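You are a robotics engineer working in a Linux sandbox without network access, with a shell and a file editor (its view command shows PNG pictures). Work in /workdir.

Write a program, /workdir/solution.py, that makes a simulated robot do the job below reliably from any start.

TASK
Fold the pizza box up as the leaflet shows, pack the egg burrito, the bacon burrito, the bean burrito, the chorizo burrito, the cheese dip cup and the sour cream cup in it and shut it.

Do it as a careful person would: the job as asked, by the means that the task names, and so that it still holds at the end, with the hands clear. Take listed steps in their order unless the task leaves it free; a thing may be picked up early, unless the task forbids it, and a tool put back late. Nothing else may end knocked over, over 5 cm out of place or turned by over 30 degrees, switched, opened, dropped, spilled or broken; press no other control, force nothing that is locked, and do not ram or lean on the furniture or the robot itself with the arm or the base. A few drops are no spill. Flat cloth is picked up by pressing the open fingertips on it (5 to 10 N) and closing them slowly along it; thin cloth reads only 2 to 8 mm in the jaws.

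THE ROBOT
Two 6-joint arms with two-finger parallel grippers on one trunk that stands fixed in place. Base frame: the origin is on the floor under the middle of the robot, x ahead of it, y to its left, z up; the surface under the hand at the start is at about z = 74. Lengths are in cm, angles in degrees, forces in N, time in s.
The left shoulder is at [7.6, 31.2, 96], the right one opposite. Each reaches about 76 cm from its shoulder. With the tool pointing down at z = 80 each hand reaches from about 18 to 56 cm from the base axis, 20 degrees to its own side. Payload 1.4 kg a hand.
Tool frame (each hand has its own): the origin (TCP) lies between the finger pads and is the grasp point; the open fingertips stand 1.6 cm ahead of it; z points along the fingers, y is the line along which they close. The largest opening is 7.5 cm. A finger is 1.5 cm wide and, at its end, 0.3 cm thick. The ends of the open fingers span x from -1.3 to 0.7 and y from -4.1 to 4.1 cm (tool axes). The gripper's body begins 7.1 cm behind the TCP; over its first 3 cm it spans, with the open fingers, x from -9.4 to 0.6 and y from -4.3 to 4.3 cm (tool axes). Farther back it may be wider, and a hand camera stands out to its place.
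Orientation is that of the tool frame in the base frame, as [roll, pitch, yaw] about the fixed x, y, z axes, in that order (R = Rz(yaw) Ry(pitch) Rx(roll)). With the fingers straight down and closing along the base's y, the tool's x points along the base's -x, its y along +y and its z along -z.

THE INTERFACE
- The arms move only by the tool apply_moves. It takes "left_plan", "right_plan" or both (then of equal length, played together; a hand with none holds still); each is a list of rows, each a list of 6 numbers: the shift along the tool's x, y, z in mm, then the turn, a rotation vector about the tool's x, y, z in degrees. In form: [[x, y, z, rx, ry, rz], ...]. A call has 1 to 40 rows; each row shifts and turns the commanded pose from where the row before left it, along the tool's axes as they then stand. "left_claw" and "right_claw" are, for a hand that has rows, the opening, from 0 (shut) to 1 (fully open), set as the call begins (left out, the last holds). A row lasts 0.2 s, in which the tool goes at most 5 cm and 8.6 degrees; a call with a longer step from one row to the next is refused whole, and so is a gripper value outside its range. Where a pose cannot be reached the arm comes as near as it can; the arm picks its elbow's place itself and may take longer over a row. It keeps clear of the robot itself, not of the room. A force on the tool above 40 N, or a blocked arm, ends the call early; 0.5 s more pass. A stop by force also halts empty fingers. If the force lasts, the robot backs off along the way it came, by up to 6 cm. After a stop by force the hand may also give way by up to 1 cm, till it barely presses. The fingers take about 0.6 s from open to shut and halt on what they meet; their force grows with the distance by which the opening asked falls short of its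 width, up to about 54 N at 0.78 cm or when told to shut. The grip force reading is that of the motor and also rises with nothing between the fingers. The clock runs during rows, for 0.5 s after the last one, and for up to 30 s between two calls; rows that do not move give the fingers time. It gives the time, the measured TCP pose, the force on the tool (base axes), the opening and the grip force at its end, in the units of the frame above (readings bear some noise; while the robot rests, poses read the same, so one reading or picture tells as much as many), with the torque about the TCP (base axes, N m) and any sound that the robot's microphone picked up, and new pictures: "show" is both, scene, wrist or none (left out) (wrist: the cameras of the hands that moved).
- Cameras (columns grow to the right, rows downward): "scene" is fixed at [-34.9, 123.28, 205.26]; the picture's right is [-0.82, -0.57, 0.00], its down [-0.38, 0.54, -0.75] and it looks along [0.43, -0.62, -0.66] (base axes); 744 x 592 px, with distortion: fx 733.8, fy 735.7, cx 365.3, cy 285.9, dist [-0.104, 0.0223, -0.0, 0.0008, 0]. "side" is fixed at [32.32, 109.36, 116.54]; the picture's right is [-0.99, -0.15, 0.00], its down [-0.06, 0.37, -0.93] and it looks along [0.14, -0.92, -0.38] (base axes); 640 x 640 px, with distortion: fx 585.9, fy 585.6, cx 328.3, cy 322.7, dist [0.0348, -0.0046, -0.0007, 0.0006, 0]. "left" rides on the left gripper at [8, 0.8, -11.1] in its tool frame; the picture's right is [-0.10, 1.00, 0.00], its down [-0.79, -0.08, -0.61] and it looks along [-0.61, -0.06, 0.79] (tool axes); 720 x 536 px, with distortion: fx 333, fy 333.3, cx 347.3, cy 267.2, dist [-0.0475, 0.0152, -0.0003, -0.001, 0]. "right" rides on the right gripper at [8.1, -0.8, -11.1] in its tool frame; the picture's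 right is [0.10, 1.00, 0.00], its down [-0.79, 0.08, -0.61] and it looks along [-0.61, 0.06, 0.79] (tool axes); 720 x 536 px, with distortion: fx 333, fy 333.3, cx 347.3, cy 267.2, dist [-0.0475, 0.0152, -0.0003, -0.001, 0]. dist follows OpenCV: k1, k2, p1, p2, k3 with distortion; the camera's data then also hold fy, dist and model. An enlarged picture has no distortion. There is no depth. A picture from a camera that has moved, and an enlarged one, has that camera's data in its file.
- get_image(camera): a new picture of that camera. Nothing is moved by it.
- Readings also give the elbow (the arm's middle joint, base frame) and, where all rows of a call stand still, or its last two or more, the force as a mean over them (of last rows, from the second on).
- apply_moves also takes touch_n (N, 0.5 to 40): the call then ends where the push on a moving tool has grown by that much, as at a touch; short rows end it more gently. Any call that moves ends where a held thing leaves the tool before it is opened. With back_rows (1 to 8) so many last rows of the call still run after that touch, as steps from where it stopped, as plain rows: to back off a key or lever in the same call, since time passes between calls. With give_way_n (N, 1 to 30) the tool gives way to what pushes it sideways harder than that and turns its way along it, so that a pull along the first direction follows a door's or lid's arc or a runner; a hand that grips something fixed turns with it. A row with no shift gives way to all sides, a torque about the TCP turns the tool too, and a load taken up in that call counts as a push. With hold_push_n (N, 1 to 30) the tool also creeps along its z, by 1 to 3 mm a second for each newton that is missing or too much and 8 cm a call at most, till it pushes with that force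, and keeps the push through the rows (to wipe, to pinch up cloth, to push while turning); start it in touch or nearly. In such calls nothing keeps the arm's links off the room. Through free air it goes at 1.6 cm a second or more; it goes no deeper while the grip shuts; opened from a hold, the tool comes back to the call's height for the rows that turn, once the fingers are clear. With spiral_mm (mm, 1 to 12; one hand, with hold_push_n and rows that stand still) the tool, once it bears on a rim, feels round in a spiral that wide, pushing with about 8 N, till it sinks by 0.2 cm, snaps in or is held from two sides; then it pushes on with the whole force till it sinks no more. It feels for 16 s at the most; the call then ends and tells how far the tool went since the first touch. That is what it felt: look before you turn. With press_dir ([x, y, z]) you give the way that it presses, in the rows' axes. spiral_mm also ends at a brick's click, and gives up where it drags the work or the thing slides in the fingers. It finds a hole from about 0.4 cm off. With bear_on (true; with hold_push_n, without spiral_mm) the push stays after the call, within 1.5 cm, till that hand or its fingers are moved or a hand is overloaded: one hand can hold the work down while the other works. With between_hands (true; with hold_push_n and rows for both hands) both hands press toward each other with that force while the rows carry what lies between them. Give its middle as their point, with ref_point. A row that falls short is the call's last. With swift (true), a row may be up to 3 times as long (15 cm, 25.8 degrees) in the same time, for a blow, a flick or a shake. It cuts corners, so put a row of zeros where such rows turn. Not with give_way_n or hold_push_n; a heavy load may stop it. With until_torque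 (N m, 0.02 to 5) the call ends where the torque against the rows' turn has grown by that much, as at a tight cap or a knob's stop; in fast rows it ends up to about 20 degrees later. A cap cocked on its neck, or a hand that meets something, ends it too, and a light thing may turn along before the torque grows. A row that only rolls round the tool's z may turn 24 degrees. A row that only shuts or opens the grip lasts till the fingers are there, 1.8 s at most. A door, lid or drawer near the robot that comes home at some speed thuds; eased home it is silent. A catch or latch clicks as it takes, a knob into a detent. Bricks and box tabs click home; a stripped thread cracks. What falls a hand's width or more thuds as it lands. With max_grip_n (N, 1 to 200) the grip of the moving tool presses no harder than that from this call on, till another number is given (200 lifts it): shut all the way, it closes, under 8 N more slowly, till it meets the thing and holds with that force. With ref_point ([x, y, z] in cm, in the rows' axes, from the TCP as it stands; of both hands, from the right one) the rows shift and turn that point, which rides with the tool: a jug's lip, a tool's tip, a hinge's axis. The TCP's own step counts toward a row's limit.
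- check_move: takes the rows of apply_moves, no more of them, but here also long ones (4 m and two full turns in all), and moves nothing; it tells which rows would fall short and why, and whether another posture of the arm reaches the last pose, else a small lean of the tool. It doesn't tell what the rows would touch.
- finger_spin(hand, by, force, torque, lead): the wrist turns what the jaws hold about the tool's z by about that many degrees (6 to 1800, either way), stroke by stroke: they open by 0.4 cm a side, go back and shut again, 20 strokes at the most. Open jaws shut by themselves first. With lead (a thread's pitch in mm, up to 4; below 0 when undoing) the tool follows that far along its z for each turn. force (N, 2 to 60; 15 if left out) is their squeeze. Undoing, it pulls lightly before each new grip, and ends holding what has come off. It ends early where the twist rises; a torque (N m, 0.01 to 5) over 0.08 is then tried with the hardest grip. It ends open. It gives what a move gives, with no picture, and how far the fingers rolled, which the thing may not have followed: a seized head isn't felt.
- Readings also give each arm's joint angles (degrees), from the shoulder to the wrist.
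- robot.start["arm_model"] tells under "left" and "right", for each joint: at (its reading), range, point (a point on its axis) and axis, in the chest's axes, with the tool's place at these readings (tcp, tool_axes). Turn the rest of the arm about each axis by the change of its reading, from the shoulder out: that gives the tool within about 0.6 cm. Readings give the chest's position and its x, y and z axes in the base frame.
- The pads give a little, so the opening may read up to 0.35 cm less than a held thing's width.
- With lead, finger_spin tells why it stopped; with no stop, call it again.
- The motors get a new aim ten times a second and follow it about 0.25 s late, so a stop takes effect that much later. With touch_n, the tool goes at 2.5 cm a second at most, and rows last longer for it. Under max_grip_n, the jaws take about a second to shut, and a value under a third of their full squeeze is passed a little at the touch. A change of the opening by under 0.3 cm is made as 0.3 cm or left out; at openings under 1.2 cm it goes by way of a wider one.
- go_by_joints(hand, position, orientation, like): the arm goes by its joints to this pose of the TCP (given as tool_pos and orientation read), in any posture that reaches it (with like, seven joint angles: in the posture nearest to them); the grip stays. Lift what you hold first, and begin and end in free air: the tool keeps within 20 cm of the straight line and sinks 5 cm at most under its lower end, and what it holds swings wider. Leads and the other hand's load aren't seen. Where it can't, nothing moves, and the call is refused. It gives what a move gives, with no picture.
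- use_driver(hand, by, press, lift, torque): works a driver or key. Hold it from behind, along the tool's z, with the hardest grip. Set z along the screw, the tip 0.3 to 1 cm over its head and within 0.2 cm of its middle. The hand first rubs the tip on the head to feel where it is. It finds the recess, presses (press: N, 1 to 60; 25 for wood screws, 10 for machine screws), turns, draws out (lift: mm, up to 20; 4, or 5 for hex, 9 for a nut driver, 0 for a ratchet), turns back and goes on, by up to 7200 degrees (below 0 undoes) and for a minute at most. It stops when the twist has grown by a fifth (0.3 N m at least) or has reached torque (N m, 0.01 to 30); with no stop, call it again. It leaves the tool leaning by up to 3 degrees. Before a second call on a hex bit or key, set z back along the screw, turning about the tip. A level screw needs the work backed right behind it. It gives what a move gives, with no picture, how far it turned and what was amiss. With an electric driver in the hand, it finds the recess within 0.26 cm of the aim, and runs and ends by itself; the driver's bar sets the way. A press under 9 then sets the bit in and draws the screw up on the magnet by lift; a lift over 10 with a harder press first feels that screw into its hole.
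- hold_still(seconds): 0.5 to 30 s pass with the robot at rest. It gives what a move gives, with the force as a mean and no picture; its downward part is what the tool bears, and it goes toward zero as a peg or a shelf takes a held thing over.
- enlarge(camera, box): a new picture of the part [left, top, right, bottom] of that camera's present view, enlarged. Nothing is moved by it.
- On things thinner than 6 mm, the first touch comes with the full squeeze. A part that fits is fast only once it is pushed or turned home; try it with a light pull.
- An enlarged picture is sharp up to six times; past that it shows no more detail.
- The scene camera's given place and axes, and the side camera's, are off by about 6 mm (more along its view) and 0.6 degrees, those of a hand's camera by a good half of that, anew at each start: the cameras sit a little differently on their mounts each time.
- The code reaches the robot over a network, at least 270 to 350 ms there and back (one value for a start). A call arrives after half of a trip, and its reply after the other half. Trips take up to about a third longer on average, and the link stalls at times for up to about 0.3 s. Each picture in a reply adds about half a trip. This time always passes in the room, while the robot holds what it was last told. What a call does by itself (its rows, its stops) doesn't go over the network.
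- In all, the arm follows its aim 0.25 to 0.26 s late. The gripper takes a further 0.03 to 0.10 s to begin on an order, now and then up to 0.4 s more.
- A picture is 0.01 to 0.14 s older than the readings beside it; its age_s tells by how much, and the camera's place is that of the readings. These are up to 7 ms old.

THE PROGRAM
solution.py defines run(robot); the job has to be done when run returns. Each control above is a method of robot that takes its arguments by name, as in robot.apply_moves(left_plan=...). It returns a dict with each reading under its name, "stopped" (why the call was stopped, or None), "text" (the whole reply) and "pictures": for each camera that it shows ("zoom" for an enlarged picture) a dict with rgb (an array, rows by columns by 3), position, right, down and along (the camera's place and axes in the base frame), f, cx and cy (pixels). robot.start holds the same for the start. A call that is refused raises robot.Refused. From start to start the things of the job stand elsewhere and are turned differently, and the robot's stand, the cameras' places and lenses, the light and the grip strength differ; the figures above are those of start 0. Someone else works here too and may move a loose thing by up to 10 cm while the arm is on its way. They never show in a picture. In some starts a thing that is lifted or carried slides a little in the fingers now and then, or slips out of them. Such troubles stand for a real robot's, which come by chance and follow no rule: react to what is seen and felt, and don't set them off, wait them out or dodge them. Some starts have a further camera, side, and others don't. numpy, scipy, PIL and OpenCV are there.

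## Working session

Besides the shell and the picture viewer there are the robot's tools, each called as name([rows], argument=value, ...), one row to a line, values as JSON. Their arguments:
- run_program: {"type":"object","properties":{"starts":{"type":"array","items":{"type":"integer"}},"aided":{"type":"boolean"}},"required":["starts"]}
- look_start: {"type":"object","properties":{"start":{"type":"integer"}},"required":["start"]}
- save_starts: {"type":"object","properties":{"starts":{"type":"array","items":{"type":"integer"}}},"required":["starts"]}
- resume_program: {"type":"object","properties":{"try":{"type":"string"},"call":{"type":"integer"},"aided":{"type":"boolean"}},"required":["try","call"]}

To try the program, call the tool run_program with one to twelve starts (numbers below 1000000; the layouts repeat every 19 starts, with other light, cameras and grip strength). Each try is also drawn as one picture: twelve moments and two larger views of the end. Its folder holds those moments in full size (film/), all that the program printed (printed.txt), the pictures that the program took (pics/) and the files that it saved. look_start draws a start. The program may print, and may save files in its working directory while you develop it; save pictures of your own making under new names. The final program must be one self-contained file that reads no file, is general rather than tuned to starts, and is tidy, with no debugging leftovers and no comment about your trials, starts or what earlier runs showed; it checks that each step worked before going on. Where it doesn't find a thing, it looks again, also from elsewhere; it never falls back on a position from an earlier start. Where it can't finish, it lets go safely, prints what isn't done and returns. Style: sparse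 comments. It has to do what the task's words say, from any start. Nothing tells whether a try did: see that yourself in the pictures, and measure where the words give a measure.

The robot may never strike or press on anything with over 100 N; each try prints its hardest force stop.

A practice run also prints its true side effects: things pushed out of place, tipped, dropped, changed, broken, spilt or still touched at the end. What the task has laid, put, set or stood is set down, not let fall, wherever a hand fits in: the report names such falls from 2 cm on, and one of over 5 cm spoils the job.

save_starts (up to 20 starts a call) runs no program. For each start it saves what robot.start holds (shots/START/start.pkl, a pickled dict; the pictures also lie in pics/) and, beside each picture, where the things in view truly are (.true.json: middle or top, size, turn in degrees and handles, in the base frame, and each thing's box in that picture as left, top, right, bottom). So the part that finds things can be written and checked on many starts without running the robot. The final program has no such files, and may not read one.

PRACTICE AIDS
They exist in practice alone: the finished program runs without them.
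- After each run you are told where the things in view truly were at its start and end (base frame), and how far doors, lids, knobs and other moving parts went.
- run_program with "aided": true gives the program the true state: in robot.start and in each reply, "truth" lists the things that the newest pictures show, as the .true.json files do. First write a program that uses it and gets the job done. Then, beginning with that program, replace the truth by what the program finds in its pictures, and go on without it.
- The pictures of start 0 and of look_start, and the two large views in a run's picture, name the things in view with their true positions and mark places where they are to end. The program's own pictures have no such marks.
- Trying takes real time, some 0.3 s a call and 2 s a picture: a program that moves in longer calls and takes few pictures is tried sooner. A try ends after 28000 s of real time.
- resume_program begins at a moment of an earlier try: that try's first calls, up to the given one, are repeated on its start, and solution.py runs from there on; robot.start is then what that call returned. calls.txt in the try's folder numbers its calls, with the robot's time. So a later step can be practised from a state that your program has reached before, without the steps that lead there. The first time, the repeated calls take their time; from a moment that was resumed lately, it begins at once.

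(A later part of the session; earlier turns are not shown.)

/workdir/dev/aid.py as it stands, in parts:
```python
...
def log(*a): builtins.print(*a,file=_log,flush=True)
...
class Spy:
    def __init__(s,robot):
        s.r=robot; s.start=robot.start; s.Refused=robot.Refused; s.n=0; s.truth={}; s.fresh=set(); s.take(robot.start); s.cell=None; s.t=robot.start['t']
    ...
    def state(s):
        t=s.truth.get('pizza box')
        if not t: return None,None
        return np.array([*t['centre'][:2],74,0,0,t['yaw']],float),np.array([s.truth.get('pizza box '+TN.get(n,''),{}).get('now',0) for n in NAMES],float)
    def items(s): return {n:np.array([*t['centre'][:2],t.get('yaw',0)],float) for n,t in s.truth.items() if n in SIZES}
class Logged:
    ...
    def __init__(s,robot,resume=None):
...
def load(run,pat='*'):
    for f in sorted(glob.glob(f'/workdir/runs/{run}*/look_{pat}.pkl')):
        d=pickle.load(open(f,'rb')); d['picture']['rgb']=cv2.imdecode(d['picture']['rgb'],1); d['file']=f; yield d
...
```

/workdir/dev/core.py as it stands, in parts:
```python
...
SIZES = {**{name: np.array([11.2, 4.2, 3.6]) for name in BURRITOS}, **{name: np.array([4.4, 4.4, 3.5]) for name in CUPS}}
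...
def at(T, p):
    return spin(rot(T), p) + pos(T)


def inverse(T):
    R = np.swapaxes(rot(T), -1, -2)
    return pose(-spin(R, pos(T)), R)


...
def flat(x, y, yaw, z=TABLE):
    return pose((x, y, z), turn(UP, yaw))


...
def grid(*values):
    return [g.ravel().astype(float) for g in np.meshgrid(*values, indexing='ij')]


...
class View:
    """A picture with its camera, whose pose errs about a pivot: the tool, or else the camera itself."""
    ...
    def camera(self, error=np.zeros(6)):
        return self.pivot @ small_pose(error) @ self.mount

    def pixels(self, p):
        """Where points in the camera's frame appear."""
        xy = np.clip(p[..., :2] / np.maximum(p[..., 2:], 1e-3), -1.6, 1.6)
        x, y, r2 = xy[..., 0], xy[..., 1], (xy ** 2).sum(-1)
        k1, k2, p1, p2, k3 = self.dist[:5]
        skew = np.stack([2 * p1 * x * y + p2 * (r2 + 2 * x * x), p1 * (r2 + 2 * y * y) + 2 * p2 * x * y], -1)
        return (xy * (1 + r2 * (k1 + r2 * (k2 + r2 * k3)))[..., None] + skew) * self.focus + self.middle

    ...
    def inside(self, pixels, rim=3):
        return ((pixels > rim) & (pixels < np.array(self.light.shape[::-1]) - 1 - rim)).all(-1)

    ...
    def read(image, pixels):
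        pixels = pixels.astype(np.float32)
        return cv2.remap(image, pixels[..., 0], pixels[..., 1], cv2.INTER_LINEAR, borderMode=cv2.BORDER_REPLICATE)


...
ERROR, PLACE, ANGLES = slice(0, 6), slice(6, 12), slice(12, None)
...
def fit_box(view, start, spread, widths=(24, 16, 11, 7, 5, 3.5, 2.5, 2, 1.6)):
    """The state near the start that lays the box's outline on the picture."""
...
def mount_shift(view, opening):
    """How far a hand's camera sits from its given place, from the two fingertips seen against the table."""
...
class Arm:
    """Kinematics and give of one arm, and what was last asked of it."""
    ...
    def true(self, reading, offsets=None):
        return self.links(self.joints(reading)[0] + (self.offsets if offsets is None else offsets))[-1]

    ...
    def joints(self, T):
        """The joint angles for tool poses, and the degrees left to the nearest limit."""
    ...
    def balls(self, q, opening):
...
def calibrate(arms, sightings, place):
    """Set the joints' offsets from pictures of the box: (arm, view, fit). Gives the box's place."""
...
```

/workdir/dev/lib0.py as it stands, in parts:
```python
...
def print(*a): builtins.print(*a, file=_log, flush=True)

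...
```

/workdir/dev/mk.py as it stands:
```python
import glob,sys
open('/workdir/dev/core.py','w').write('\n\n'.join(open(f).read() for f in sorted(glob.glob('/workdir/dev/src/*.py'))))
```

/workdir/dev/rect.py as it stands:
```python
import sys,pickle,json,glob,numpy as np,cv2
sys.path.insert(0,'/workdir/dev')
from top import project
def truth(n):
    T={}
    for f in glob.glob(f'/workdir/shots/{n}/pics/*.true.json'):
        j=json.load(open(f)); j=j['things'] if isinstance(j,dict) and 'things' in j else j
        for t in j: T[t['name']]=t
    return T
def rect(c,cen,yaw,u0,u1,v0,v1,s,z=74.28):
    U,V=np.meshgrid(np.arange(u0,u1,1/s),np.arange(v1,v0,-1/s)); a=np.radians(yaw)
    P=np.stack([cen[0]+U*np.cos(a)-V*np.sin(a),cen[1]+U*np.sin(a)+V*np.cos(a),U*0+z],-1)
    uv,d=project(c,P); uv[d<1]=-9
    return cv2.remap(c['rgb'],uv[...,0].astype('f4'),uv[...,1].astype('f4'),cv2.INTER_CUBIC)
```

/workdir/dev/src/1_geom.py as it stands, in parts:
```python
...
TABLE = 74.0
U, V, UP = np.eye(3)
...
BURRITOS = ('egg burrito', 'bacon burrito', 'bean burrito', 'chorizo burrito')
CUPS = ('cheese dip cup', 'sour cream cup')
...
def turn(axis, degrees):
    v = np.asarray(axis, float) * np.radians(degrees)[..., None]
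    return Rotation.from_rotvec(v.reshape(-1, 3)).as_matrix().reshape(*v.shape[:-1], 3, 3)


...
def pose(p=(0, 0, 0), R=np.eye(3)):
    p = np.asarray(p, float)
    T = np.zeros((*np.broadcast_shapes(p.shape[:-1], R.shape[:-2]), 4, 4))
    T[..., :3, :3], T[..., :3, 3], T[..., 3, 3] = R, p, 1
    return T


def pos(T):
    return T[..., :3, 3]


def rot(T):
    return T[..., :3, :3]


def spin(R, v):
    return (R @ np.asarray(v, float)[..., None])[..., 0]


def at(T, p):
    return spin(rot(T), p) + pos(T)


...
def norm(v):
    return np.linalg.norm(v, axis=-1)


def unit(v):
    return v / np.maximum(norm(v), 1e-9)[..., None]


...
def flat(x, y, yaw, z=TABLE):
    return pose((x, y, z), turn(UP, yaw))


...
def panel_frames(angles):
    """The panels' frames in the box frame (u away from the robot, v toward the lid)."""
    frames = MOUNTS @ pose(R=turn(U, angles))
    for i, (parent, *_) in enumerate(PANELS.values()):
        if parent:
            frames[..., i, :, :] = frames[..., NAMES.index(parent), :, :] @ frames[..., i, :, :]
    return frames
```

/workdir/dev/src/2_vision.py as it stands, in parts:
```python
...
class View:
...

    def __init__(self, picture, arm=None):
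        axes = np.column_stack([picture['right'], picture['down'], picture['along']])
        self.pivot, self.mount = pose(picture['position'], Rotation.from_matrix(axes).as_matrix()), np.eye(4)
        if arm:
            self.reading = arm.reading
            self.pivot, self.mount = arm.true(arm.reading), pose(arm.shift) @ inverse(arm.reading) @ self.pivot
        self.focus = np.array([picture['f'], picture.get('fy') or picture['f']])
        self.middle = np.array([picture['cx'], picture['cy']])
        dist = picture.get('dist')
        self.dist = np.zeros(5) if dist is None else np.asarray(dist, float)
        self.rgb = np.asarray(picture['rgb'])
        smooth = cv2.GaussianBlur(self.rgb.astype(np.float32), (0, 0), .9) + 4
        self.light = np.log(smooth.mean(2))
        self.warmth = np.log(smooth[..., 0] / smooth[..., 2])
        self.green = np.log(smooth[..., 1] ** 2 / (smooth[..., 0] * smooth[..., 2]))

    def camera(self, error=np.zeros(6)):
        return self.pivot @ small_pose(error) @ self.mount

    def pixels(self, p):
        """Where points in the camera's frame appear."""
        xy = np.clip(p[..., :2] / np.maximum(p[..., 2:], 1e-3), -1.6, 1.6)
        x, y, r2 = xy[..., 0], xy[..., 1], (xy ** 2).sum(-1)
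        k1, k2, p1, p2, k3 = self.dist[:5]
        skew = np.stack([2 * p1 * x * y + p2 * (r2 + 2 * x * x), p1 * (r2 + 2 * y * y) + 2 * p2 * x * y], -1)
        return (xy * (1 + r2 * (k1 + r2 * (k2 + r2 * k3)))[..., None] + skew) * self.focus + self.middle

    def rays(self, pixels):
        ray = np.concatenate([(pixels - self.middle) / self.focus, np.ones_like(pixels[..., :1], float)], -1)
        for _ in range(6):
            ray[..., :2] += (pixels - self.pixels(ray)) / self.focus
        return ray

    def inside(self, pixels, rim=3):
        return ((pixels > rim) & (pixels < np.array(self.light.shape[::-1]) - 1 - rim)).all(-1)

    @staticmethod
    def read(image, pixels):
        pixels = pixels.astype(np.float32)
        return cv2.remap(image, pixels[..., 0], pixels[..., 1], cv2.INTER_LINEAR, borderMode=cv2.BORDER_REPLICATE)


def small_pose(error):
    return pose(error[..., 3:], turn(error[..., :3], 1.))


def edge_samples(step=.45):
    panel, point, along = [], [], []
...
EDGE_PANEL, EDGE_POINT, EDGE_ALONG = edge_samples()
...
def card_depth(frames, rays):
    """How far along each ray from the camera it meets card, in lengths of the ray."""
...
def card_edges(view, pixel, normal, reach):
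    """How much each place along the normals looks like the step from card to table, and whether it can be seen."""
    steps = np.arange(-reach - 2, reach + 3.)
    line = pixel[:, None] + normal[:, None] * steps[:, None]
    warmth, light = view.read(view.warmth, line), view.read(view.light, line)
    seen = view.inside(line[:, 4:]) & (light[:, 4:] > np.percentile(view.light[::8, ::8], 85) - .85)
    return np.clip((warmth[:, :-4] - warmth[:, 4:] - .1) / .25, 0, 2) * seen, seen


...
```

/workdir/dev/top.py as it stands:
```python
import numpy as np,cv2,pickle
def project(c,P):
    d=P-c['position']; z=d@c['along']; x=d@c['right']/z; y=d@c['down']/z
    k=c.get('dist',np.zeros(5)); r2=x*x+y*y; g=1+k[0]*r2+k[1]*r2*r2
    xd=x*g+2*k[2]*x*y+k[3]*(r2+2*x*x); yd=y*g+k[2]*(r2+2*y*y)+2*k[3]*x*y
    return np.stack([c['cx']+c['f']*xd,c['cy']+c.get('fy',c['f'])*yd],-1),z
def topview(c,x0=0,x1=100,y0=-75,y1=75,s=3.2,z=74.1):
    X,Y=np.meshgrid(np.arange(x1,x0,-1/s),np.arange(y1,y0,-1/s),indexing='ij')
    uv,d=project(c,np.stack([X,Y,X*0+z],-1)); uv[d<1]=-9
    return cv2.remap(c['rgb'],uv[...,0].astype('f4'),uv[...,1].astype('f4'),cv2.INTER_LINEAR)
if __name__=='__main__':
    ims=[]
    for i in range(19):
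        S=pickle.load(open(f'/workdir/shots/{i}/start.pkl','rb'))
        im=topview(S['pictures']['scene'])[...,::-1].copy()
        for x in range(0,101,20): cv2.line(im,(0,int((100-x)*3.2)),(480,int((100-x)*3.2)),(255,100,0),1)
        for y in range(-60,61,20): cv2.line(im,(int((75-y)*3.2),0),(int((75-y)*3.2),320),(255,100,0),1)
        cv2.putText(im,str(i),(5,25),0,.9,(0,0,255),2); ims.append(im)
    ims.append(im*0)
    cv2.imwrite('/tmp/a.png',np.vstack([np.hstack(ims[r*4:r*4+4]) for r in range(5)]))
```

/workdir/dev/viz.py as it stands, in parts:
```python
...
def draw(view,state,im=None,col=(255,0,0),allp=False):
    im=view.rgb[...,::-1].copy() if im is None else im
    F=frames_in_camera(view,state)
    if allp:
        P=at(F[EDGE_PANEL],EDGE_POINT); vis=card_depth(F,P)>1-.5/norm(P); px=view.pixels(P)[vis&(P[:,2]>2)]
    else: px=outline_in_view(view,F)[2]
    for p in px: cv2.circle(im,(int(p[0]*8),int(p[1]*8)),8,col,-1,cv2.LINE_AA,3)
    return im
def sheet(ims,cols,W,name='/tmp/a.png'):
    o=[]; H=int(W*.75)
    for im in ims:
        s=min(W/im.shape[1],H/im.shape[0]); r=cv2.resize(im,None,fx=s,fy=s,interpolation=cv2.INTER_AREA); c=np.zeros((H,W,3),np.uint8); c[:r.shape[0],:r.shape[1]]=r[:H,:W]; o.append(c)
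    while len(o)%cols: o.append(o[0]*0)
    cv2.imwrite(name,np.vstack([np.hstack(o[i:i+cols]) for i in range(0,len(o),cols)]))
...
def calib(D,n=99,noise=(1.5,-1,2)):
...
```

View /tmp/a.png

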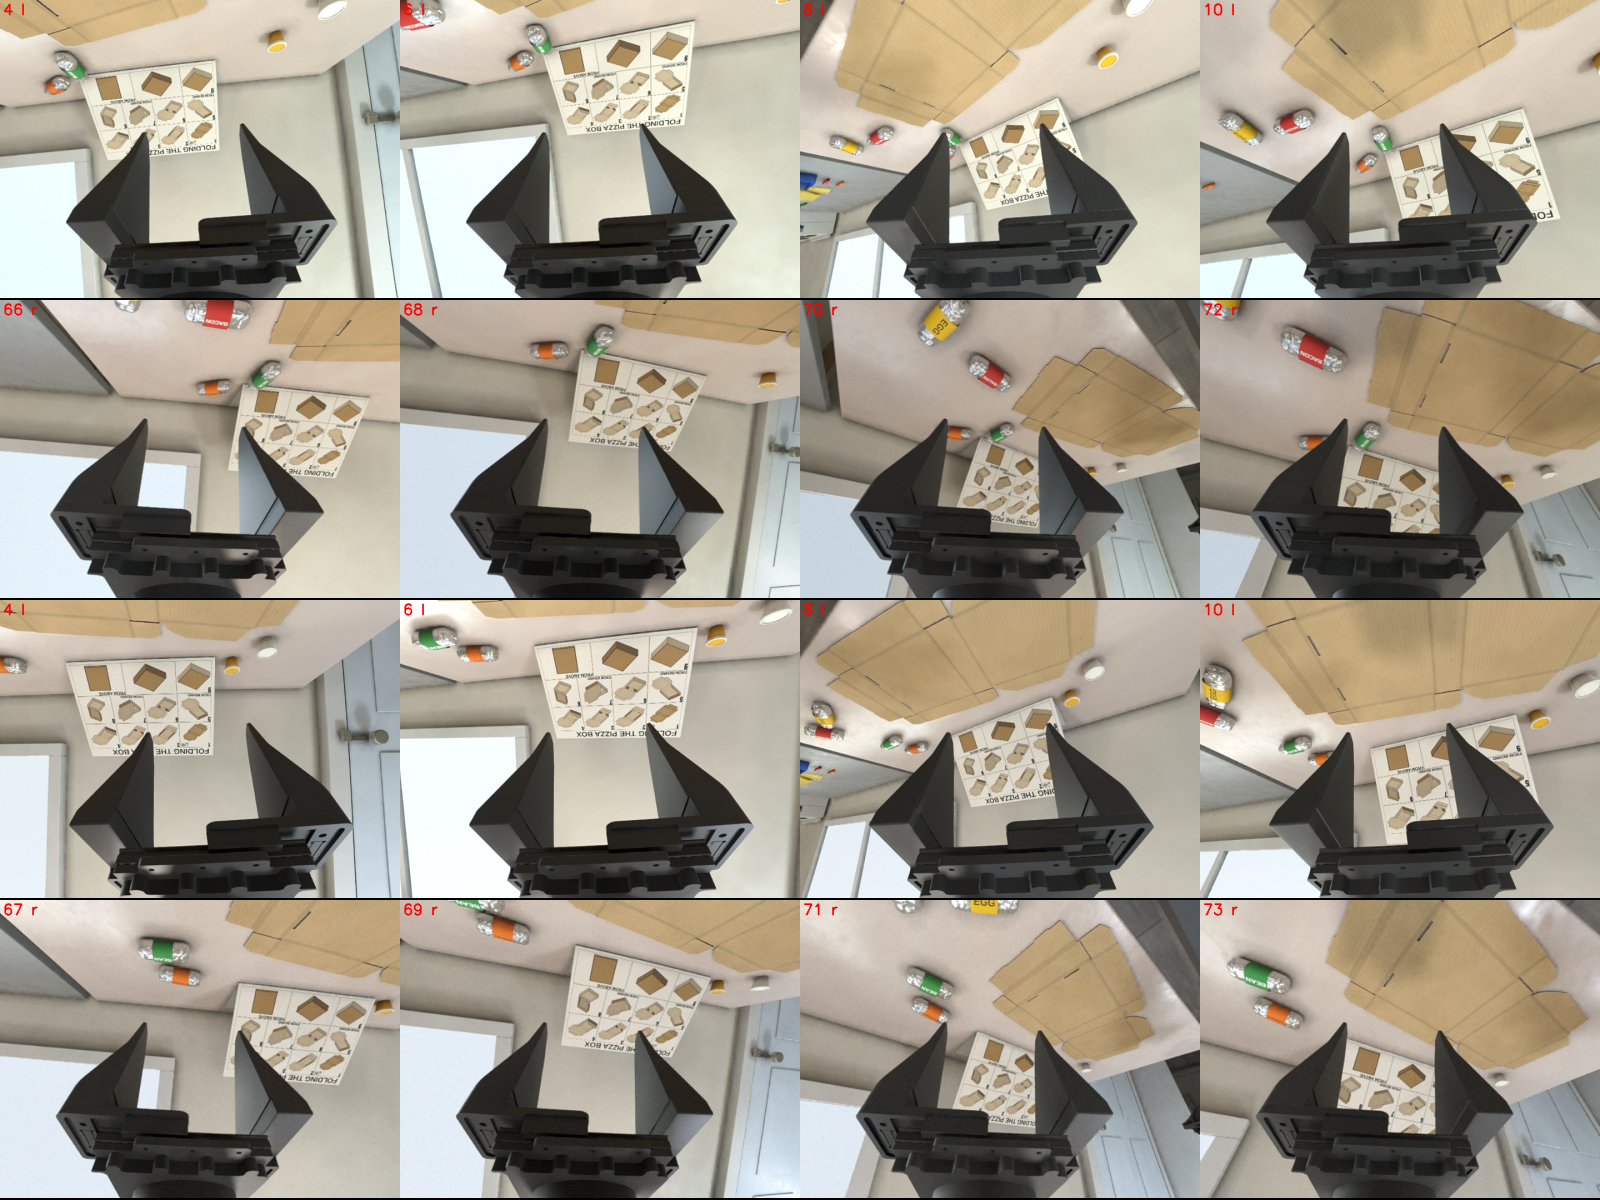

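```bash
cd /workdir; cat > /tmp/s.py <<'E'
from viz import *
from rect import truth
import pickle
rows={k:[] for k in ('table','card',*SIZES)}
for n in range(19):
    S=pickle.load(open(f'/workdir/shots/{n}/start.pkl','rb')); T=truth(n); b=T['pizza box']; B=flat(*b['centre'][:2],b['yaw'])
    for c in ('scene','side'):
        v=View(S['pictures'][c]); inv=inverse(v.camera())
        def st(P):
            px=v.pixels(at(inv,P)); ok=v.inside(px); px=px[ok][None]
            if not ok.any(): return None
            return np.column_stack([v.read(im,px)[0] for im in (v.warmth,v.green,v.light)])
        u,w=grid(range(-9,10,2),range(-15,35,2)); cd=st(at(B,np.column_stack([u,w,u*0+.2])))
        x,y=grid(range(28,70,3),range(-45,55,3)); tb=st(np.column_stack([x,y,x*0+74]))
        top=np.percentile(v.light[::8,::8],85); tb=tb[tb[:,2]>top-.5]; tb=tb[tb[:,0]<np.percentile(tb[:,0],30)+.12]; t=np.median(tb,0)
        cd=cd[(cd[:,0]>t[0]+.2)&(cd[:,2]>top-1.2)]
        rows['table'].append([*t[:2],t[2]-top]); 
        if len(cd)>10: rows['card'].append(np.median(cd,0)-t)
        for k in SIZES:
            p=np.array(T[k]['centre'])+[0,0,1.7]; d=np.column_stack(grid((-1,0,1),(-1,0,1),(0,)))*.9; s_=st(p+d)
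            if s_ is not None and len(s_)>5:
                s_=s_-t; rows[k].append(np.median(s_[np.argsort(-np.hypot(s_[:,0],s_[:,1]))[:4]],0))
for k,r in rows.items():
    r=np.array(r); print(k,len(r)); print(np.percentile(r,(0,25,50,75,100),axis=0).T.round(2).tolist())
E
dev/py /tmp/s.py; python3 - <<'E'
import sys; sys.path.insert(0,'/workdir/dev')
from rect import truth
T=truth(0)
for k,t in T.items():
    if 'pizza box ' not in k: print(t)
E
```

```text
table 38
[[-0.02, 0.03, 0.09, 0.14, 0.21], [-0.07, 0.01, 0.01, 0.03, 0.07], [-0.12, -0.05, -0.04, -0.01, 0.05]]
card 38
[[0.3, 0.32, 0.34, 0.35, 0.36], [0.11, 0.14, 0.14, 0.15, 0.16], [-0.34, -0.27, -0.23, -0.22, -0.16]]
egg burrito 38
[[-0.12, 0.57, 1.05, 1.2, 1.34], [-0.01, 0.37, 0.84, 0.96, 1.05], [-1.3, -0.33, -0.25, -0.19, 0.08]]
bacon burrito 38
[[-0.11, 0.57, 0.9, 0.95, 1.07], [-1.01, -0.95, -0.89, -0.62, 0.03], [-1.07, -0.64, -0.57, -0.48, -0.07]]
bean burrito 38
[[-0.21, -0.18, -0.16, -0.12, 0.04], [-0.01, 0.41, 0.95, 1.12, 1.27], [-1.33, -0.62, -0.57, -0.4, 0.22]]
chorizo burrito 38
[[-0.14, 0.87, 1.15, 1.21, 1.38], [-0.06, 0.05, 0.15, 0.18, 0.24], [-1.41, -0.42, -0.37, -0.34, 0.01]]
cheese dip cup 38
[[-0.08, 0.46, 0.83, 1.13, 1.34], [-0.01, 0.26, 0.5, 0.81, 0.94], [-1.31, -0.31, -0.17, -0.11, 0.05]]
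sour cream cup 38
[[-0.13, -0.07, -0.05, -0.03, 0.11], [-0.01, 0.02, 0.03, 0.05, 0.06], [-1.17, -0.01, 0.14, 0.21, 0.28]]
{'name': 'pizza box', 'centre': [45.6, 11.3, 74.1], 'size': [20.3, 21.3, 0.3], 'yaw': 0.0, 'tilt': 0, 'foot_top_z': [74.0, 74.3], 'box': [12, 212, 202, 329]}
{'name': 'egg burrito', 'centre': [49.9, -29.0, 75.8], 'size': [11.2, 4.2, 3.6], 'yaw': -33.0, 'tilt': 0, 'foot_top_z': [74.0, 77.6]}
{'name': 'bacon burrito', 'centre': [32.6, -22.5, 75.8], 'size': [11.2, 4.2, 3.6], 'yaw': 73.0, 'tilt': 0, 'foot_top_z': [74.0, 77.6]}
{'name': 'bean burrito', 'centre': [68.9, -12.2, 75.8], 'size': [11.2, 4.2, 3.6], 'yaw': -152.0, 'tilt': 0, 'foot_top_z': [74.0, 77.6], 'box': [35, 361, 99, 401]}
{'name': 'chorizo burrito', 'centre': [71.0, -28.6, 75.8], 'size': [11.2, 4.2, 3.6], 'yaw': 102.0, 'tilt': 0, 'foot_top_z': [74.0, 77.6], 'box': [-27, 377, 29, 405]}
{'name': 'cheese dip cup', 'centre': [69.0, 49.9, 75.7], 'size': [4.4, 4.4, 3.5], 'yaw': 141.0, 'tilt': 0, 'foot_top_z': [74.0, 77.5], 'box': [370, 352, 395, 381]}
{'name': 'sour cream cup', 'centre': [44.1, 62.6, 75.7], 'size': [4.4, 4.4, 3.5], 'yaw': -166.0, 'tilt': 0, 'foot_top_z': [74.0, 77.5], 'box': [462, 233, 490, 258]}
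```

```bash
cd /workdir; python3 - <<'E'
p='dev/src/2_vision.py'; s=open(p).read()
s=s.replace('''    def __init__(self, picture, arm=None):
        axes''','''    def __init__(self, picture, arm=None, white=(.1, 0.), balls=None):
        self.arm, self.reading = arm, arm and arm.reading
        axes''')
s=s.replace('''        self.pivot, self.mount = pose(picture['position'], Rotation.from_matrix(axes).as_matrix()), np.eye(4)
        if arm:
            self.reading = arm.reading
            self.pivot, self.mount = arm.true(arm.reading), pose(arm.shift) @ inverse(arm.reading) @ self.pivot
''','''        self.given = pose(picture['position'], Rotation.from_matrix(axes).as_matrix())
        self.locate()
''')
s=s.replace('''        self.rgb = np.asarray(picture['rgb'])
        smooth = cv2.GaussianBlur(self.rgb.astype(np.float32), (0, 0), .9) + 4
        self.light = np.log(smooth.mean(2))
        self.warmth = np.log(smooth[..., 0] / smooth[..., 2])
        self.green = np.log(smooth[..., 1] ** 2 / (smooth[..., 0] * smooth[..., 2]))
''','''        self.rgb = np.asarray(picture['rgb'])
        smooth = cv2.GaussianBlur(self.rgb.astype(np.float32), (0, 0), .9) + 4
        self.light = np.log(smooth.mean(2))
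        self.light -= np.percentile(self.light[::8, ::8], 85)
        self.warmth = np.log(smooth[..., 0] / smooth[..., 2]) - np.float32(white[0])
        green = np.log(smooth[..., 1] ** 2 / (smooth[..., 0] * smooth[..., 2])) - white[1]
        rough = cv2.GaussianBlur(np.minimum(np.hypot(*np.gradient(self.light)), .08), (0, 0), 2.5)
        self.looks = np.stack([self.warmth, green, self.light, rough], -1).astype(np.float32)
        if balls:
            self.hide(*balls)

    def locate(self):
        self.pivot, self.mount = self.given, np.eye(4)
        if self.arm:
            self.pivot, self.mount = self.arm.true(self.reading), pose(self.arm.shift) @ inverse(self.reading) @ self.given

    def hide(self, middles, radii):
        height, width = self.light.shape
        rays = unit(self.rays(np.stack(np.meshgrid(np.arange(2., width, 4), np.arange(2., height, 4)), -1)))
        middles = at(inverse(self.camera()), middles)
        ahead = middles[:, 2] > radii
        hidden = (rays @ middles[ahead].T > np.sqrt(norm(middles[ahead]) ** 2 - radii[ahead] ** 2)).any(-1)
        self.looks[cv2.resize(hidden.astype(np.uint8), (width, height), interpolation=cv2.INTER_NEAREST) > 0] = np.nan

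    def sample(self, points):
        """Warmth, greenness, light and roughness at the points; NaN where they are not in view."""
        local = at(inverse(self.camera()), points)
        pixels = self.pixels(local)
        seen = self.inside(pixels, 1) & (local[..., 2] > 3)
        x, y = np.moveaxis(np.where(seen[..., None], pixels + .5, 0).astype(int), -1, 0)
        return np.moveaxis(np.where(seen[..., None], self.looks[y, x], np.nan), -1, 0)

    def card(self, points):
        """1 where card is seen, -1 where the table is, and 0 where neither."""
        warmth, green, light, _ = self.sample(points)
        return np.where((light > -.85) & (warmth < .8) & (abs(green) < .5), np.clip((warmth - .17) / .1, -1, 1), 0)
''')
s=s.replace("(light[:, 4:] > np.percentile(view.light[::8, ::8], 85) - .85)","(light[:, 4:] > -.85)\n    seen &= np.isfinite(view.read(view.looks[..., 0], line[:, 4:])) | (view.arm is not None)")
s=s.replace("\n    seen &= np.isfinite(view.read(view.looks[..., 0], line[:, 4:])) | (view.arm is not None)","")
s+='''

def summit(score, spots, steps):
    """The best of the spots (x, y, yaw), refined, and its score."""
    around = np.column_stack(grid(*[np.arange(-2, 3) if step else [0] for step in steps]))
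    for scale in (.5, .2, .08, 0):
        scores = np.concatenate([score(flat(*part.T)[:, None]) for part in np.array_split(spots, len(spots) // 3000 + 1)])
        best = spots[scores > scores.max() - 1e-3 * (scale < .5) - 1e-9].mean(0) if scale < .5 else spots[scores.argmax()]
        spots = best + around * steps * scale
    return best, scores.max()


def find_box(views, angles, spots, steps):
    """Where the box's shape fits the card in the views best, and how well (1 at most)."""
    frames, middle, patterns = panel_frames(angles), flat(*spots.mean(0)), []
    for view in views:
        eye = at(inverse(middle), pos(view.camera()))
        edge = at(frames[EDGE_PANEL], EDGE_POINT)[::9]
        across = unit(np.cross(spin(rot(frames[EDGE_PANEL]), EDGE_ALONG)[::9], edge - eye))
        points = edge + across * np.array([1., -1.])[:, None, None] * steps[0]
        covered = np.isfinite(card_depth(pose(-eye) @ frames, (points - eye).reshape(-1, 3))).reshape(2, -1)
        rim = covered[0] != covered[1]
        patterns.append((view, points[:, rim].reshape(-1, 3), np.where(covered[:, rim], 1, -1).ravel()))

    def score(T):
        return sum(view.card(at(T, points)) @ signs for view, points, signs in patterns)

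    spot, best = summit(score, spots, steps)
    return spot, best / (10 + sum(abs(view.card(at(flat(*spot), points))).sum() for view, points, _ in patterns))


LEAFLET = pose(R=turn(V, -60))
SKETCHES = np.array([(h, a, 0) for h in (22.6, 14.2) for a in (15.2, 5, -5.3, -15.6)] + [(5.2, a, 0) for a in (15.2, 2.5, -13.1)])


def find_leaflet(views):
    """The leaflet's foot from its eleven sketches, and how many of them the best view shows."""
    points = at(LEAFLET, (SKETCHES + np.array([0, 4.7, -4.7])[:, None, None] * V).reshape(-1, 3))

    def counts(T):
        warmth = np.array([view.sample(at(T, points))[0] for view in views]).reshape(len(views), -1, 3, len(SKETCHES))
        return np.nansum(np.clip((warmth[:, :, 0] - warmth[:, :, 1:].max(2)) / .2, -.5, 1), -1)

    spots = np.column_stack(grid(np.arange(44, 88, 1.5), np.arange(-30, 31, 1.5), range(-30, 31, 5)))
    spot = summit(lambda T: counts(T).sum(0), spots, (1.5, 1.5, 5))[0]
    return spot, counts(flat(*spot)[None, None]).max()


# Warmth and greenness of each thing's colour.
TINTS = dict(zip(BURRITOS + CUPS, np.array([(1.15, .95), (.93, -.92), (-.16, 1.1), (1.2, .16), (1.1, .8), (-.05, .03)])))
LABEL = np.column_stack(grid((-1.6, 0, 1.6), (-1.4, 0, 1.4), [1.9]))
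FOIL = np.column_stack(grid((-4.7, -3.9, -3.1, 3.1, 3.9, 4.7), (-1.2, 0, 1.2), [1.9]))
BESIDE = np.column_stack(grid((-4.5, -3, -1.5, 0, 1.5, 3, 4.5), (-3.2, 3.2), [1.9]))
RING = spin(turn(UP, np.arange(0, 360, 30)), U)


def tinted(name, warmth, green):
    along = (warmth * TINTS[name][0] + green * TINTS[name][1]) / norm(TINTS[name]) ** 2
    across = abs(warmth * TINTS[name][1] - green * TINTS[name][0]) / norm(TINTS[name]) ** 2
    return np.clip((along - .4) * 5, 0, 1) * np.clip((.4 * along - across) * 10, 0, 1)


def likeness(view, name, T):
    """How much the view looks like the thing at each pose (1 at most), and the share of it that is in view."""
    if name in BURRITOS:
        label, foil, beside = (view.sample(at(T, points)) for points in (LABEL, FOIL, BESIDE))
        parts = [tinted(name, *label[:2]), np.clip(foil[3] / .025, 0, 1) * (abs(foil[0]) < .3) * (abs(foil[1]) < .3),
                 1 - np.maximum(np.clip(beside[3] / .025, 0, 1), tinted(name, *beside[:2])) * .6]
    else:
        top, rim, beside = (view.sample(at(T, RING * radius + UP * 3.5)) for radius in (1.1, 2.02, 2.7))
        whiter = (rim[2] - beside[2]) - (rim[0] - beside[0])
        plain = (abs(top[0]) < .2) * np.clip(1 + (top[2] - rim[2]) * 4, 0, 1) * np.clip(2 - top[3] / .025, 0, 1)
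        parts = [np.clip(whiter / .15, -1, 1), tinted(name, *top[:2]) if name == CUPS[0] else plain]
    counts = [np.isfinite(part).sum(-1) for part in parts]
    means = [np.maximum(np.nansum(part, -1) / (count + .5), 0) for part, count in zip(parts, counts)]
    return np.prod(means, 0), np.min([count / part.shape[-1] for part, count in zip(parts, counts)], 0) ** 2


def find_item(views, name, places, floor=TABLE):
    """The place (x, y, yaw) where the views show the thing best, and how well."""
    if name != CUPS[1]:
        points = np.column_stack([places, np.full(len(places), floor + 2.6)])
        colour = np.nansum([tinted(name, *view.sample(points)[:2]) for view in views], 0)
        places = places[np.argsort(-colour)[:400]]
    turns = np.arange(0, 180, 15) if name in BURRITOS else [0]
    spots = np.column_stack([np.repeat(places, len(turns), 0), np.tile(turns, len(places))])

    def score(T):
        like, share = np.swapaxes([likeness(view, name, pose(UP * (floor - TABLE)) @ T) for view in views], 0, 1)
        return (like * share).sum(0) / (share.sum(0) + .3)

    return summit(score, spots, (.6, .6, 15 * (name in BURRITOS)))
'''
open(p,'w').write(s)
p='dev/src/1_geom.py'; s=open(p).read()
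s=s.replace("    return pose((x, y, z), turn(UP, yaw))","    return pose(np.stack(np.broadcast_arrays(x, y, z), -1), turn(UP, yaw))")
s=s.replace('''def at(T, p):
    return spin(rot(T), p) + pos(T)''','''def at(T, p):
    return (p @ rot(T).T if T.ndim == 2 else spin(rot(T), p)) + pos(T)''')
open(p,'w').write(s)
E
python3 dev/mk.py; cat > /tmp/s.py <<'E'
from viz import *
import os,time; os.chdir('/tmp')
from aid import load
for r in ('060_start2','060_start4','060_start10'):
    D=list(load(r)); raw={h:Arm(h) for h in('left','right')}
    first=[d for h in raw for d in [d for d in D if d['camera']==h][:4]]
    def mk(d,arms,white=(.1,0)):
        a=arms[d['camera']]; a.reading=d['reading']
        return View(d['picture'],a,white,a.balls(a.joints(a.pose)[0],d['opening']))
    t=time.time(); Vs=[mk(d,raw) for d in first]; t1=time.time()
    sp=np.column_stack(grid(range(22,60,2),range(-26,27,2),range(-60,61,6)))
    print(r,D[0]['truth'][0][[0,1,5]],find_box(Vs,np.zeros(15),sp,(2,2,6)),round(t1-t,1),round(time.time()-t1,1))
    arms,pl=calib(D,6); Vs=[mk(d,arms) for d in first]; t=time.time()
    print(' leaflet',find_leaflet(Vs),round(time.time()-t,1))
    pls=np.column_stack(grid(np.arange(12,82,.6),np.arange(-68,72,.6)))
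    for n in SIZES:
        t=time.time(); s,q=find_item(Vs,n,pls); e=s-D[0]['items'][n]; e[2]=(e[2]+90)%180-90
        print('  ',n,D[0]['items'][n],e,round(q,2),round(time.time()-t,1))
E
dev/py /tmp/s.py
```

```text
060_start2 [39.3 10.1 10. ] (array([37.1, 11.6, 10. ]), np.float64(0.808199591169251)) 0.6 2.8
 leaflet (array([71.6,  9.4,  1. ]), np.float32(10.653864)) 0.9
   egg burrito [ 40.4 -35.8 -17. ] [ 1.  -1.8  0.8] 0.38 0.4
   bacon burrito [ 45.  -22.4 -94. ] [ -0.1  -1.2 -27.8] 0.28 0.4
   bean burrito [ 63.4  -6.7 169. ] [ 2.7 -1.4  1.1] 0.22 0.4
   chorizo burrito [ 72.7 -18.7 -62. ] [ -0.1  -2.9 -14.5] 0.24 0.4
   cheese dip cup [ 61.8  46.1 -45. ] [ 1.5 -1.3 45. ] 0.19 0.1
   sour cream cup [ 51.1  52.  108. ] [ 21.9 -61.2  72. ] 0.35 2.2
060_start4 [40.1  2.4 -9. ] (array([40.5,  5.2, -8.3]), np.float64(0.6365065248631383)) 0.5 3.2
 leaflet (array([66.9,  6.6, -0.6]), np.float32(10.437084)) 0.9
   egg burrito [ 31.4 -31.3 120. ] [ 0.3 -4.3  5.7] 0.31 0.4
   bacon burrito [ 35.5 -43.1  25. ] [ -0.6  -3.1 -25.7] 0.31 0.4
   bean burrito [ 54.1 -32.6 -90. ] [-0.9 -2.1 -4.1] 0.28 0.4
   chorizo burrito [ 63.6 -29.2  80. ] [ 1.4 -2.4 -6. ] 0.31 0.4
   cheese dip cup [ 68.  34. -85.] [ 1.  -1.7 85. ] 0.18 0.1
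   sour cream cup [  59.7   40.8 -174. ] [ 1.2 -1.4 -6. ] 0.44 1.6
060_start10 [39.1 -0.7 25. ] (array([38.6,  0.3, 25.7]), np.float64(0.8706755541892571)) 0.3 2.2
 leaflet (array([61.1, -0.6,  7.5]), np.float32(10.487913)) 0.9
   egg burrito [  30.6  -44.4 -110. ] [ 0.2 -4.4 -0.4] 0.33 0.4
   bacon burrito [ 26.3 -29.7 110. ] [ 1.1 -3.6 -6.2] 0.32 0.4
   bean burrito [ 58.6 -35.5  59. ] [ 1.6 -1.6 -1.7] 0.34 0.4
   chorizo burrito [ 43.3 -40.5 118. ] [ 1.2 -3.7  2.3] 0.41 0.7
   cheese dip cup [  61.8   28.2 -179. ] [ 1.  -0.8 -1. ] 0.38 0.2
   sour cream cup [  72.3   32.2 -144. ] [  0.5  -0.9 -36. ] 0.45 2.9
```

```bash
cd /workdir; cat > /tmp/s.py <<'E'
from viz import *
import os,time; os.chdir('/tmp')
from aid import load
ims=[]
for r in ('060_start2','060_start4','060_start10'):
    D=list(load(r)); raw={h:Arm(h) for h in('left','right')}
    first=[d for h in raw for d in [d for d in D if d['camera']==h][:4]]
    def mk(d,arms,white=(.1,0)):
        a=arms[d['camera']]; a.reading=d['reading']
        return View(d['picture'],a,white,a.balls(a.joints(a.pose)[0],d['opening']))
    for n in (6,99):
        arms,pl=calib(D,n); print(r,n,pl-D[0]['truth'][0],[(a.offsets,a.shift) for a in arms.values()])
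    for d in first[2:]:
        if d is first[3] or d is first[5]: continue
        v=mk(d,arms); x=np.zeros(27); x[PLACE]=D[0]['truth'][0]; im=draw(v,x)
        for n,s in D[0]['items'].items():
            P=at(flat(*s),np.vstack([LABEL,FOIL,BESIDE]) if n in BURRITOS else RING*2.1+UP*3.5); L=at(inverse(v.camera()),P)
            for p in v.pixels(L[L[:,2]>3]): cv2.circle(im,(int(p[0]),int(p[1])),1,(255,0,255),-1)
        im[np.isnan(v.looks[...,0])]//=2
        ims.append(im)
sheet(ims,4,480)
E
dev/py /tmp/s.py
```

```text
060_start2 6 [ 1.  -0.8  0.   0.   0.  -0.9] [(array([ 2. , -0.5, -0.1, -3.5,  2.5, -0.2]), array([ 0. , -0. ,  0.2])), (array([-0.8,  0.1, -0.4,  0.8,  2.4,  1. ]), array([-0.3, -0.1, -0.1]))]
060_start2 99 [ 0.9 -0.9  0.   0.   0.  -1.1] [(array([ 2.1, -0.5,  0. , -3.5,  2.4, -0.3]), array([ 0. , -0. ,  0.2])), (array([-0.9,  0.1, -0.2,  0.8,  2.4,  1. ]), array([-0.3, -0.1, -0.2]))]
060_start4 6 [ 0.7 -1.1  0.   0.   0.  -1.6] [(array([ 0.9, -1. ,  0.4, -3.1, -0.7,  2.7]), array([-0.1, -0.4,  0.4])), (array([-1.9,  0.5, -0.7,  2.3,  1.5, -0.1]), array([ 0.2,  0. , -0.4]))]
060_start4 99 [ 0.5 -1.4  0.   0.   0.  -2. ] [(array([ 1.6, -0.6,  0.3, -3.2, -0.3,  3.2]), array([-0.1, -0.4,  0.4])), (array([-2. , -0. ,  0.3,  2. ,  1.9,  0.2]), array([ 0.2,  0. , -0.4]))]
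060_start10 6 [ 0.8 -0.7  0.   0.   0.  -0.6] [(array([ 1.2, -0.1, -0.2, -2.6,  0.6, -1.9]), array([-0.4, -0.1,  0.5])), (array([-0.4,  0.1,  0.3,  0.3,  2.9,  0.7]), array([-0.1,  0.6, -0.1]))]
060_start10 99 [ 0.6 -0.9  0.   0.   0.  -1.2] [(array([ 1.6,  0.2, -0.8, -2.4,  0.7, -2. ]), array([-0.4, -0.2,  0.5])), (array([-0.8,  0.3, -0. ,  0.8,  3. ,  1. ]), array([-0.1,  0.5, -0.1]))]
```

View /tmp/a.png

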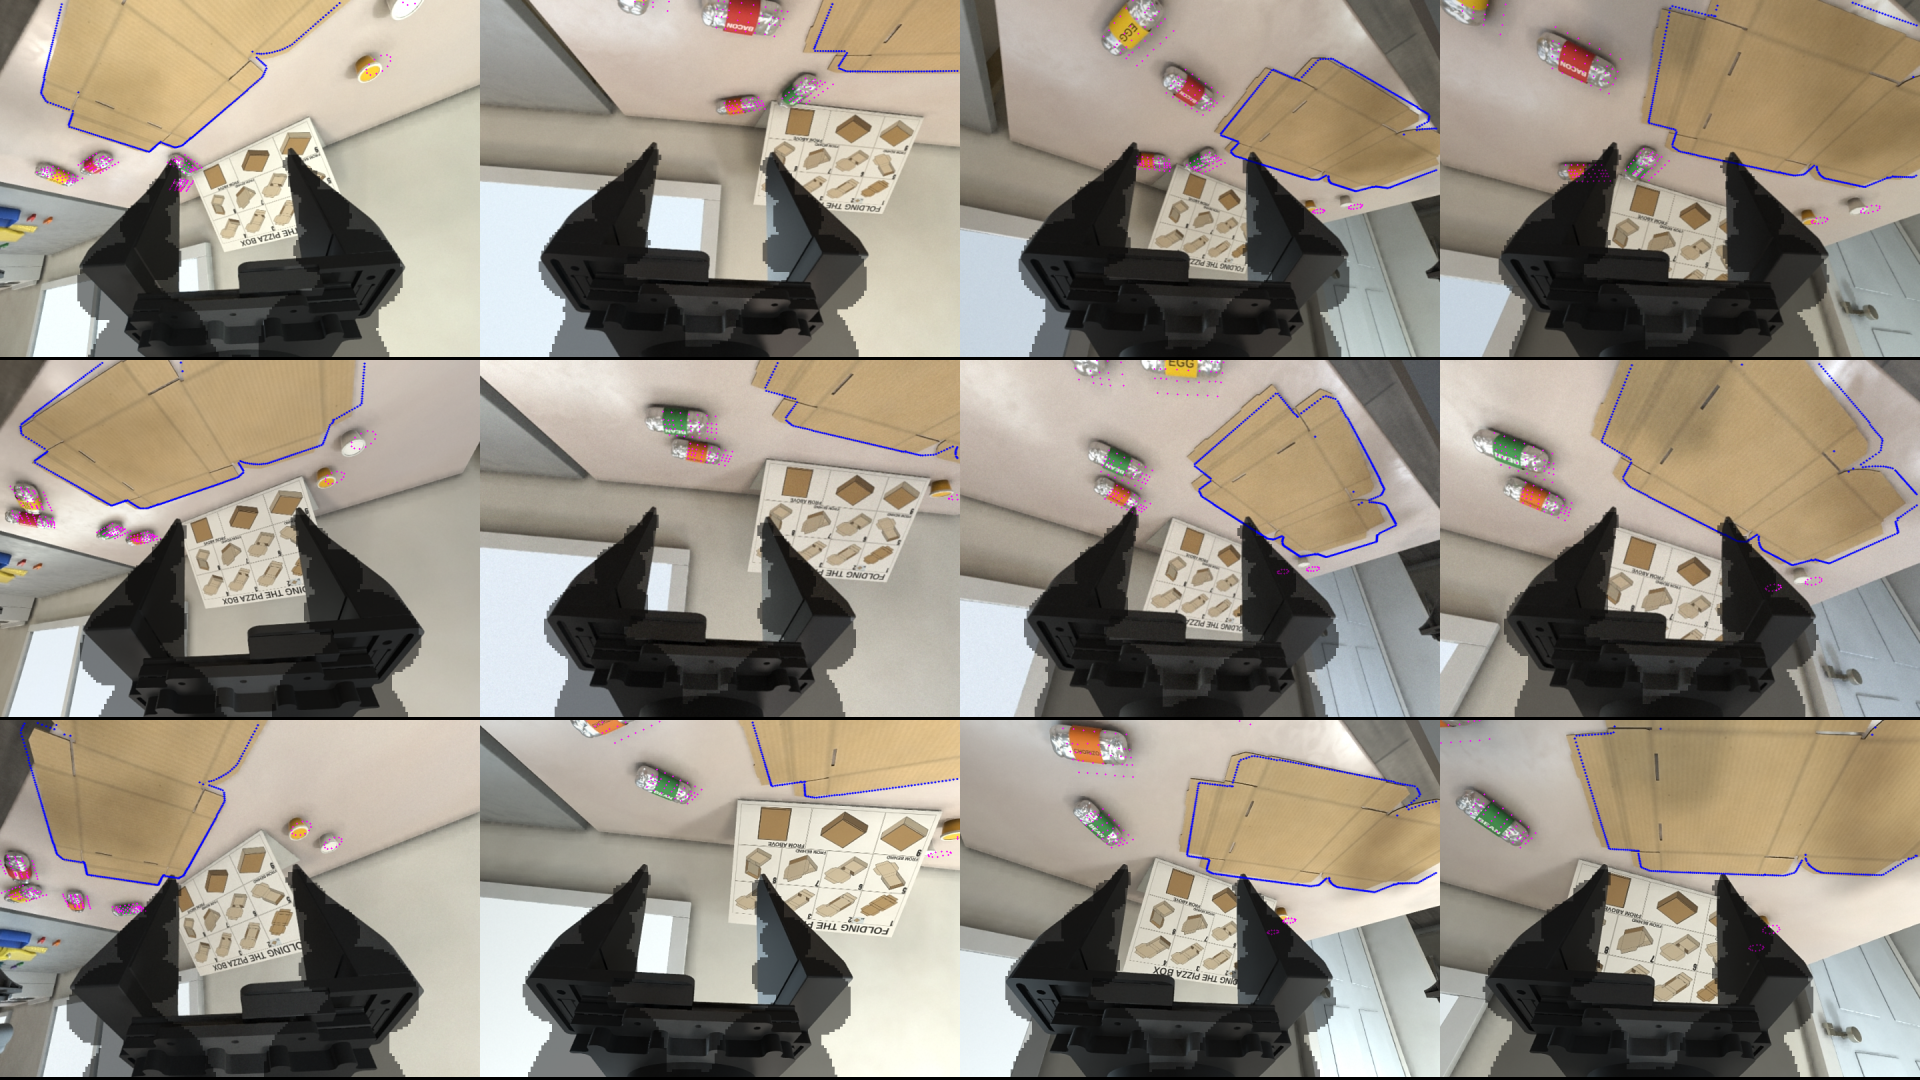

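```bash
cd /workdir; cat > /tmp/s.py <<'E'
from viz import *
import os,time; os.chdir('/tmp')
from aid import load
for r in ('060_start2','060_start4','060_start10'):
    D=list(load(r)); arms={h:Arm(h) for h in('left','right')}
    def mk(d,arms,white=(.1,0)):
        a=arms[d['camera']]; a.reading=d['reading']
        return View(d['picture'],a,white,a.balls(a.joints(a.pose)[0],d['opening']))
    first=[d for h in arms for d in [d for d in D if d['camera']==h][:10]]
    Vs=[mk(d,arms) for d in first]; tr=D[0]['truth'][0]
    for a in arms.values():
        a.shift=np.median([x for x in [mount_shift(v,7.5) for v in Vs if v.arm is a] if x is not None],0)
    pl=tr+[2,-2,0,0,0,2]
    for k,(sp,wd) in enumerate((([3,3,3,1.5,1.5,1],(40,28,20,14,10,7,5,3.5,2.5,2,1.6)),([2,2,2,1.5,1.5,1],(16,10,7,5,3.5,2.5,2,1.6)),([2,2,2,1.5,1.5,1],(7,5,3.5,2.5,2,1.6)),([2,2,2,1.5,1.5,1],(7,5,3.5,2.5,2,1.6)))):
        S=[]; t=time.time()
        for v in Vs:
            v.locate(); x=np.zeros(27); x[PLACE]=pl; s=np.zeros(27); s[:6]=sp; f=fit_box(v,x,s,wd)
            if f.agree>60 and f.disagree<.25*f.agree: S.append((v.arm,v,f))
        pl=calibrate(list(arms.values()),S,pl); print(r,k,len(S),(pl-tr)[[0,1,5]],[a.offsets for a in arms.values()],np.std([f.state[:6] for _,_,f in S],0),round(time.time()-t,1))
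    for v in Vs: v.locate()
    pls=np.column_stack(grid(np.arange(12,82,.6),np.arange(-68,72,.6)))
    for n in SIZES:
        t=time.time(); s,q=find_item(Vs[:4]+Vs[10:14],n,pls); e=s-D[0]['items'][n]; e[2]=(e[2]+90)%180-90
        print('  ',n,D[0]['items'][n],e,round(q,2),round(time.time()-t,1))
E
dev/py /tmp/s.py
```

```text
060_start2 0 18 [ 1.  -0.9 -0.8] [array([ 1.9, -0.6,  0.1, -3.6,  2.5, -0.3]), array([-0.9,  0.1, -0.5,  0.8,  2.3,  0.9])] [3.  2.4 0.7 1.7 1.6 0.5] 5.2
060_start2 1 19 [ 1.  -0.9 -1.1] [array([ 2. , -0.6,  0.1, -3.6,  2.6, -0.3]), array([-0.8,  0. , -0.3,  0.8,  2.3,  1.1])] [0.3 0.4 0.2 0.3 0.3 0.1] 3.2
060_start2 2 18 [ 1.  -0.9 -1.1] [array([ 2.1, -0.7,  0.2, -3.6,  2.5, -0.3]), array([-0.8, -0. , -0.3,  0.8,  2.3,  1.2])] [0.3 0.4 0.2 0.2 0.2 0.1] 1.9
060_start2 3 18 [ 1.  -0.9 -1.1] [array([ 2.1, -0.7,  0.2, -3.7,  2.5, -0.3]), array([-0.8, -0. , -0.3,  0.8,  2.3,  1.2])] [0.3 0.4 0.2 0.2 0.2 0.1] 1.9
   egg burrito [ 40.4 -35.8 -17. ] [ 0.8 -1.9 -1.8] 0.38 0.4
   bacon burrito [ 45.  -22.4 -94. ] [-0.7 -0.9 -3.5] 0.3 0.4
   bean burrito [ 63.4  -6.7 169. ] [ 3.3 -2.3 80. ] 0.22 0.4
   chorizo burrito [ 72.7 -18.7 -62. ] [ -0.2  -3.1 -16.6] 0.25 0.4
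   cheese dip cup [ 61.8  46.1 -45. ] [ 1.4 -1.4 45. ] 0.17 0.1
   sour cream cup [ 51.1  52.  108. ] [ 22.  -61.3  72. ] 0.36 2.0
060_start4 0 20 [ 0.6 -1.2 -1.6] [array([ 1.2, -0.8,  0.4, -3.1, -0.5,  3. ]), array([-2. ,  0.5, -0.7,  2.3,  1.7, -0.1])] [2.1 2.3 1.8 1.9 1.7 0.5] 5.0
060_start4 1 20 [ 0.6 -1.2 -1.9] [array([ 1.3, -0.7,  0.3, -3.1, -0.4,  2.9]), array([-2.1,  0.5, -0.6,  2.4,  1.6,  0.1])] [0.3 0.5 0.2 0.2 0.2 0.2] 4.0
060_start4 2 20 [ 0.6 -1.2 -2. ] [array([ 1.4, -0.7,  0.3, -3.2, -0.4,  2.9]), array([-2.1,  0.5, -0.6,  2.4,  1.6,  0.1])] [0.3 0.5 0.2 0.2 0.2 0.2] 2.8
060_start4 3 20 [ 0.6 -1.2 -2. ] [array([ 1.4, -0.7,  0.3, -3.2, -0.4,  2.9]), array([-2.1,  0.5, -0.6,  2.4,  1.6,  0.1])] [0.3 0.5 0.2 0.2 0.2 0.2] 2.2
   egg burrito [ 31.4 -31.3 120. ] [ 0.1 -3.5 -2. ] 0.31 0.5
   bacon burrito [ 35.5 -43.1  25. ] [ -0.7  -2.7 -12.4] 0.31 0.4
   bean burrito [ 54.1 -32.6 -90. ] [-1.  -2.4 -8.1] 0.29 0.5
   chorizo burrito [ 63.6 -29.2  80. ] [ 1.  -2.7 -0.2] 0.33 0.4
   cheese dip cup [ 68.  34. -85.] [-36.2 -67.9  85. ] 0.17 0.1
   sour cream cup [  59.7   40.8 -174. ] [ 1.3 -1.6 -6. ] 0.44 1.9
060_start10 0 18 [ 0.7 -0.7 -0.7] [array([ 1.3, -0.2,  0. , -2.7,  0.6, -2. ]), array([-0.5,  0.4, -0.3,  0.8,  2.9,  0.7])] [2.2 1.9 1.2 1.3 1.9 0.5] 3.6
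060_start10 1 20 [ 0.6 -0.8 -1.1] [array([ 1.4,  0. , -0.3, -2.6,  0.6, -2.2]), array([-0.7,  0.3, -0.1,  0.8,  2.8,  0.9])] [0.3 0.3 0.2 0.2 0.2 0.2] 4.3
060_start10 2 20 [ 0.6 -0.8 -1.2] [array([ 1.5,  0. , -0.4, -2.5,  0.6, -2.2]), array([-0.7,  0.3, -0.1,  0.8,  2.8,  0.9])] [0.3 0.3 0.2 0.2 0.2 0.2] 3.3
060_start10 3 20 [ 0.6 -0.8 -1.2] [array([ 1.5,  0. , -0.4, -2.5,  0.6, -2.2]), array([-0.7,  0.3, -0.1,  0.8,  2.8,  0.9])] [0.3 0.3 0.2 0.2 0.2 0.2] 2.2
   egg burrito [  30.6  -44.4 -110. ] [-0.4 -4.1 -0.4] 0.33 0.4
   bacon burrito [ 26.3 -29.7 110. ] [ 0.6 -3.5 -7.4] 0.32 0.4
   bean burrito [ 58.6 -35.5  59. ] [-1.3 -0.8 -9.6] 0.32 0.4
   chorizo burrito [ 43.3 -40.5 118. ] [ 0.7 -4.   0.8] 0.42 0.4
   cheese dip cup [  61.8   28.2 -179. ] [ 1.2 -1.1 -1. ] 0.44 0.1
   sour cream cup [  72.3   32.2 -144. ] [  1.   -1.4 -36. ] 0.45 2.2
```

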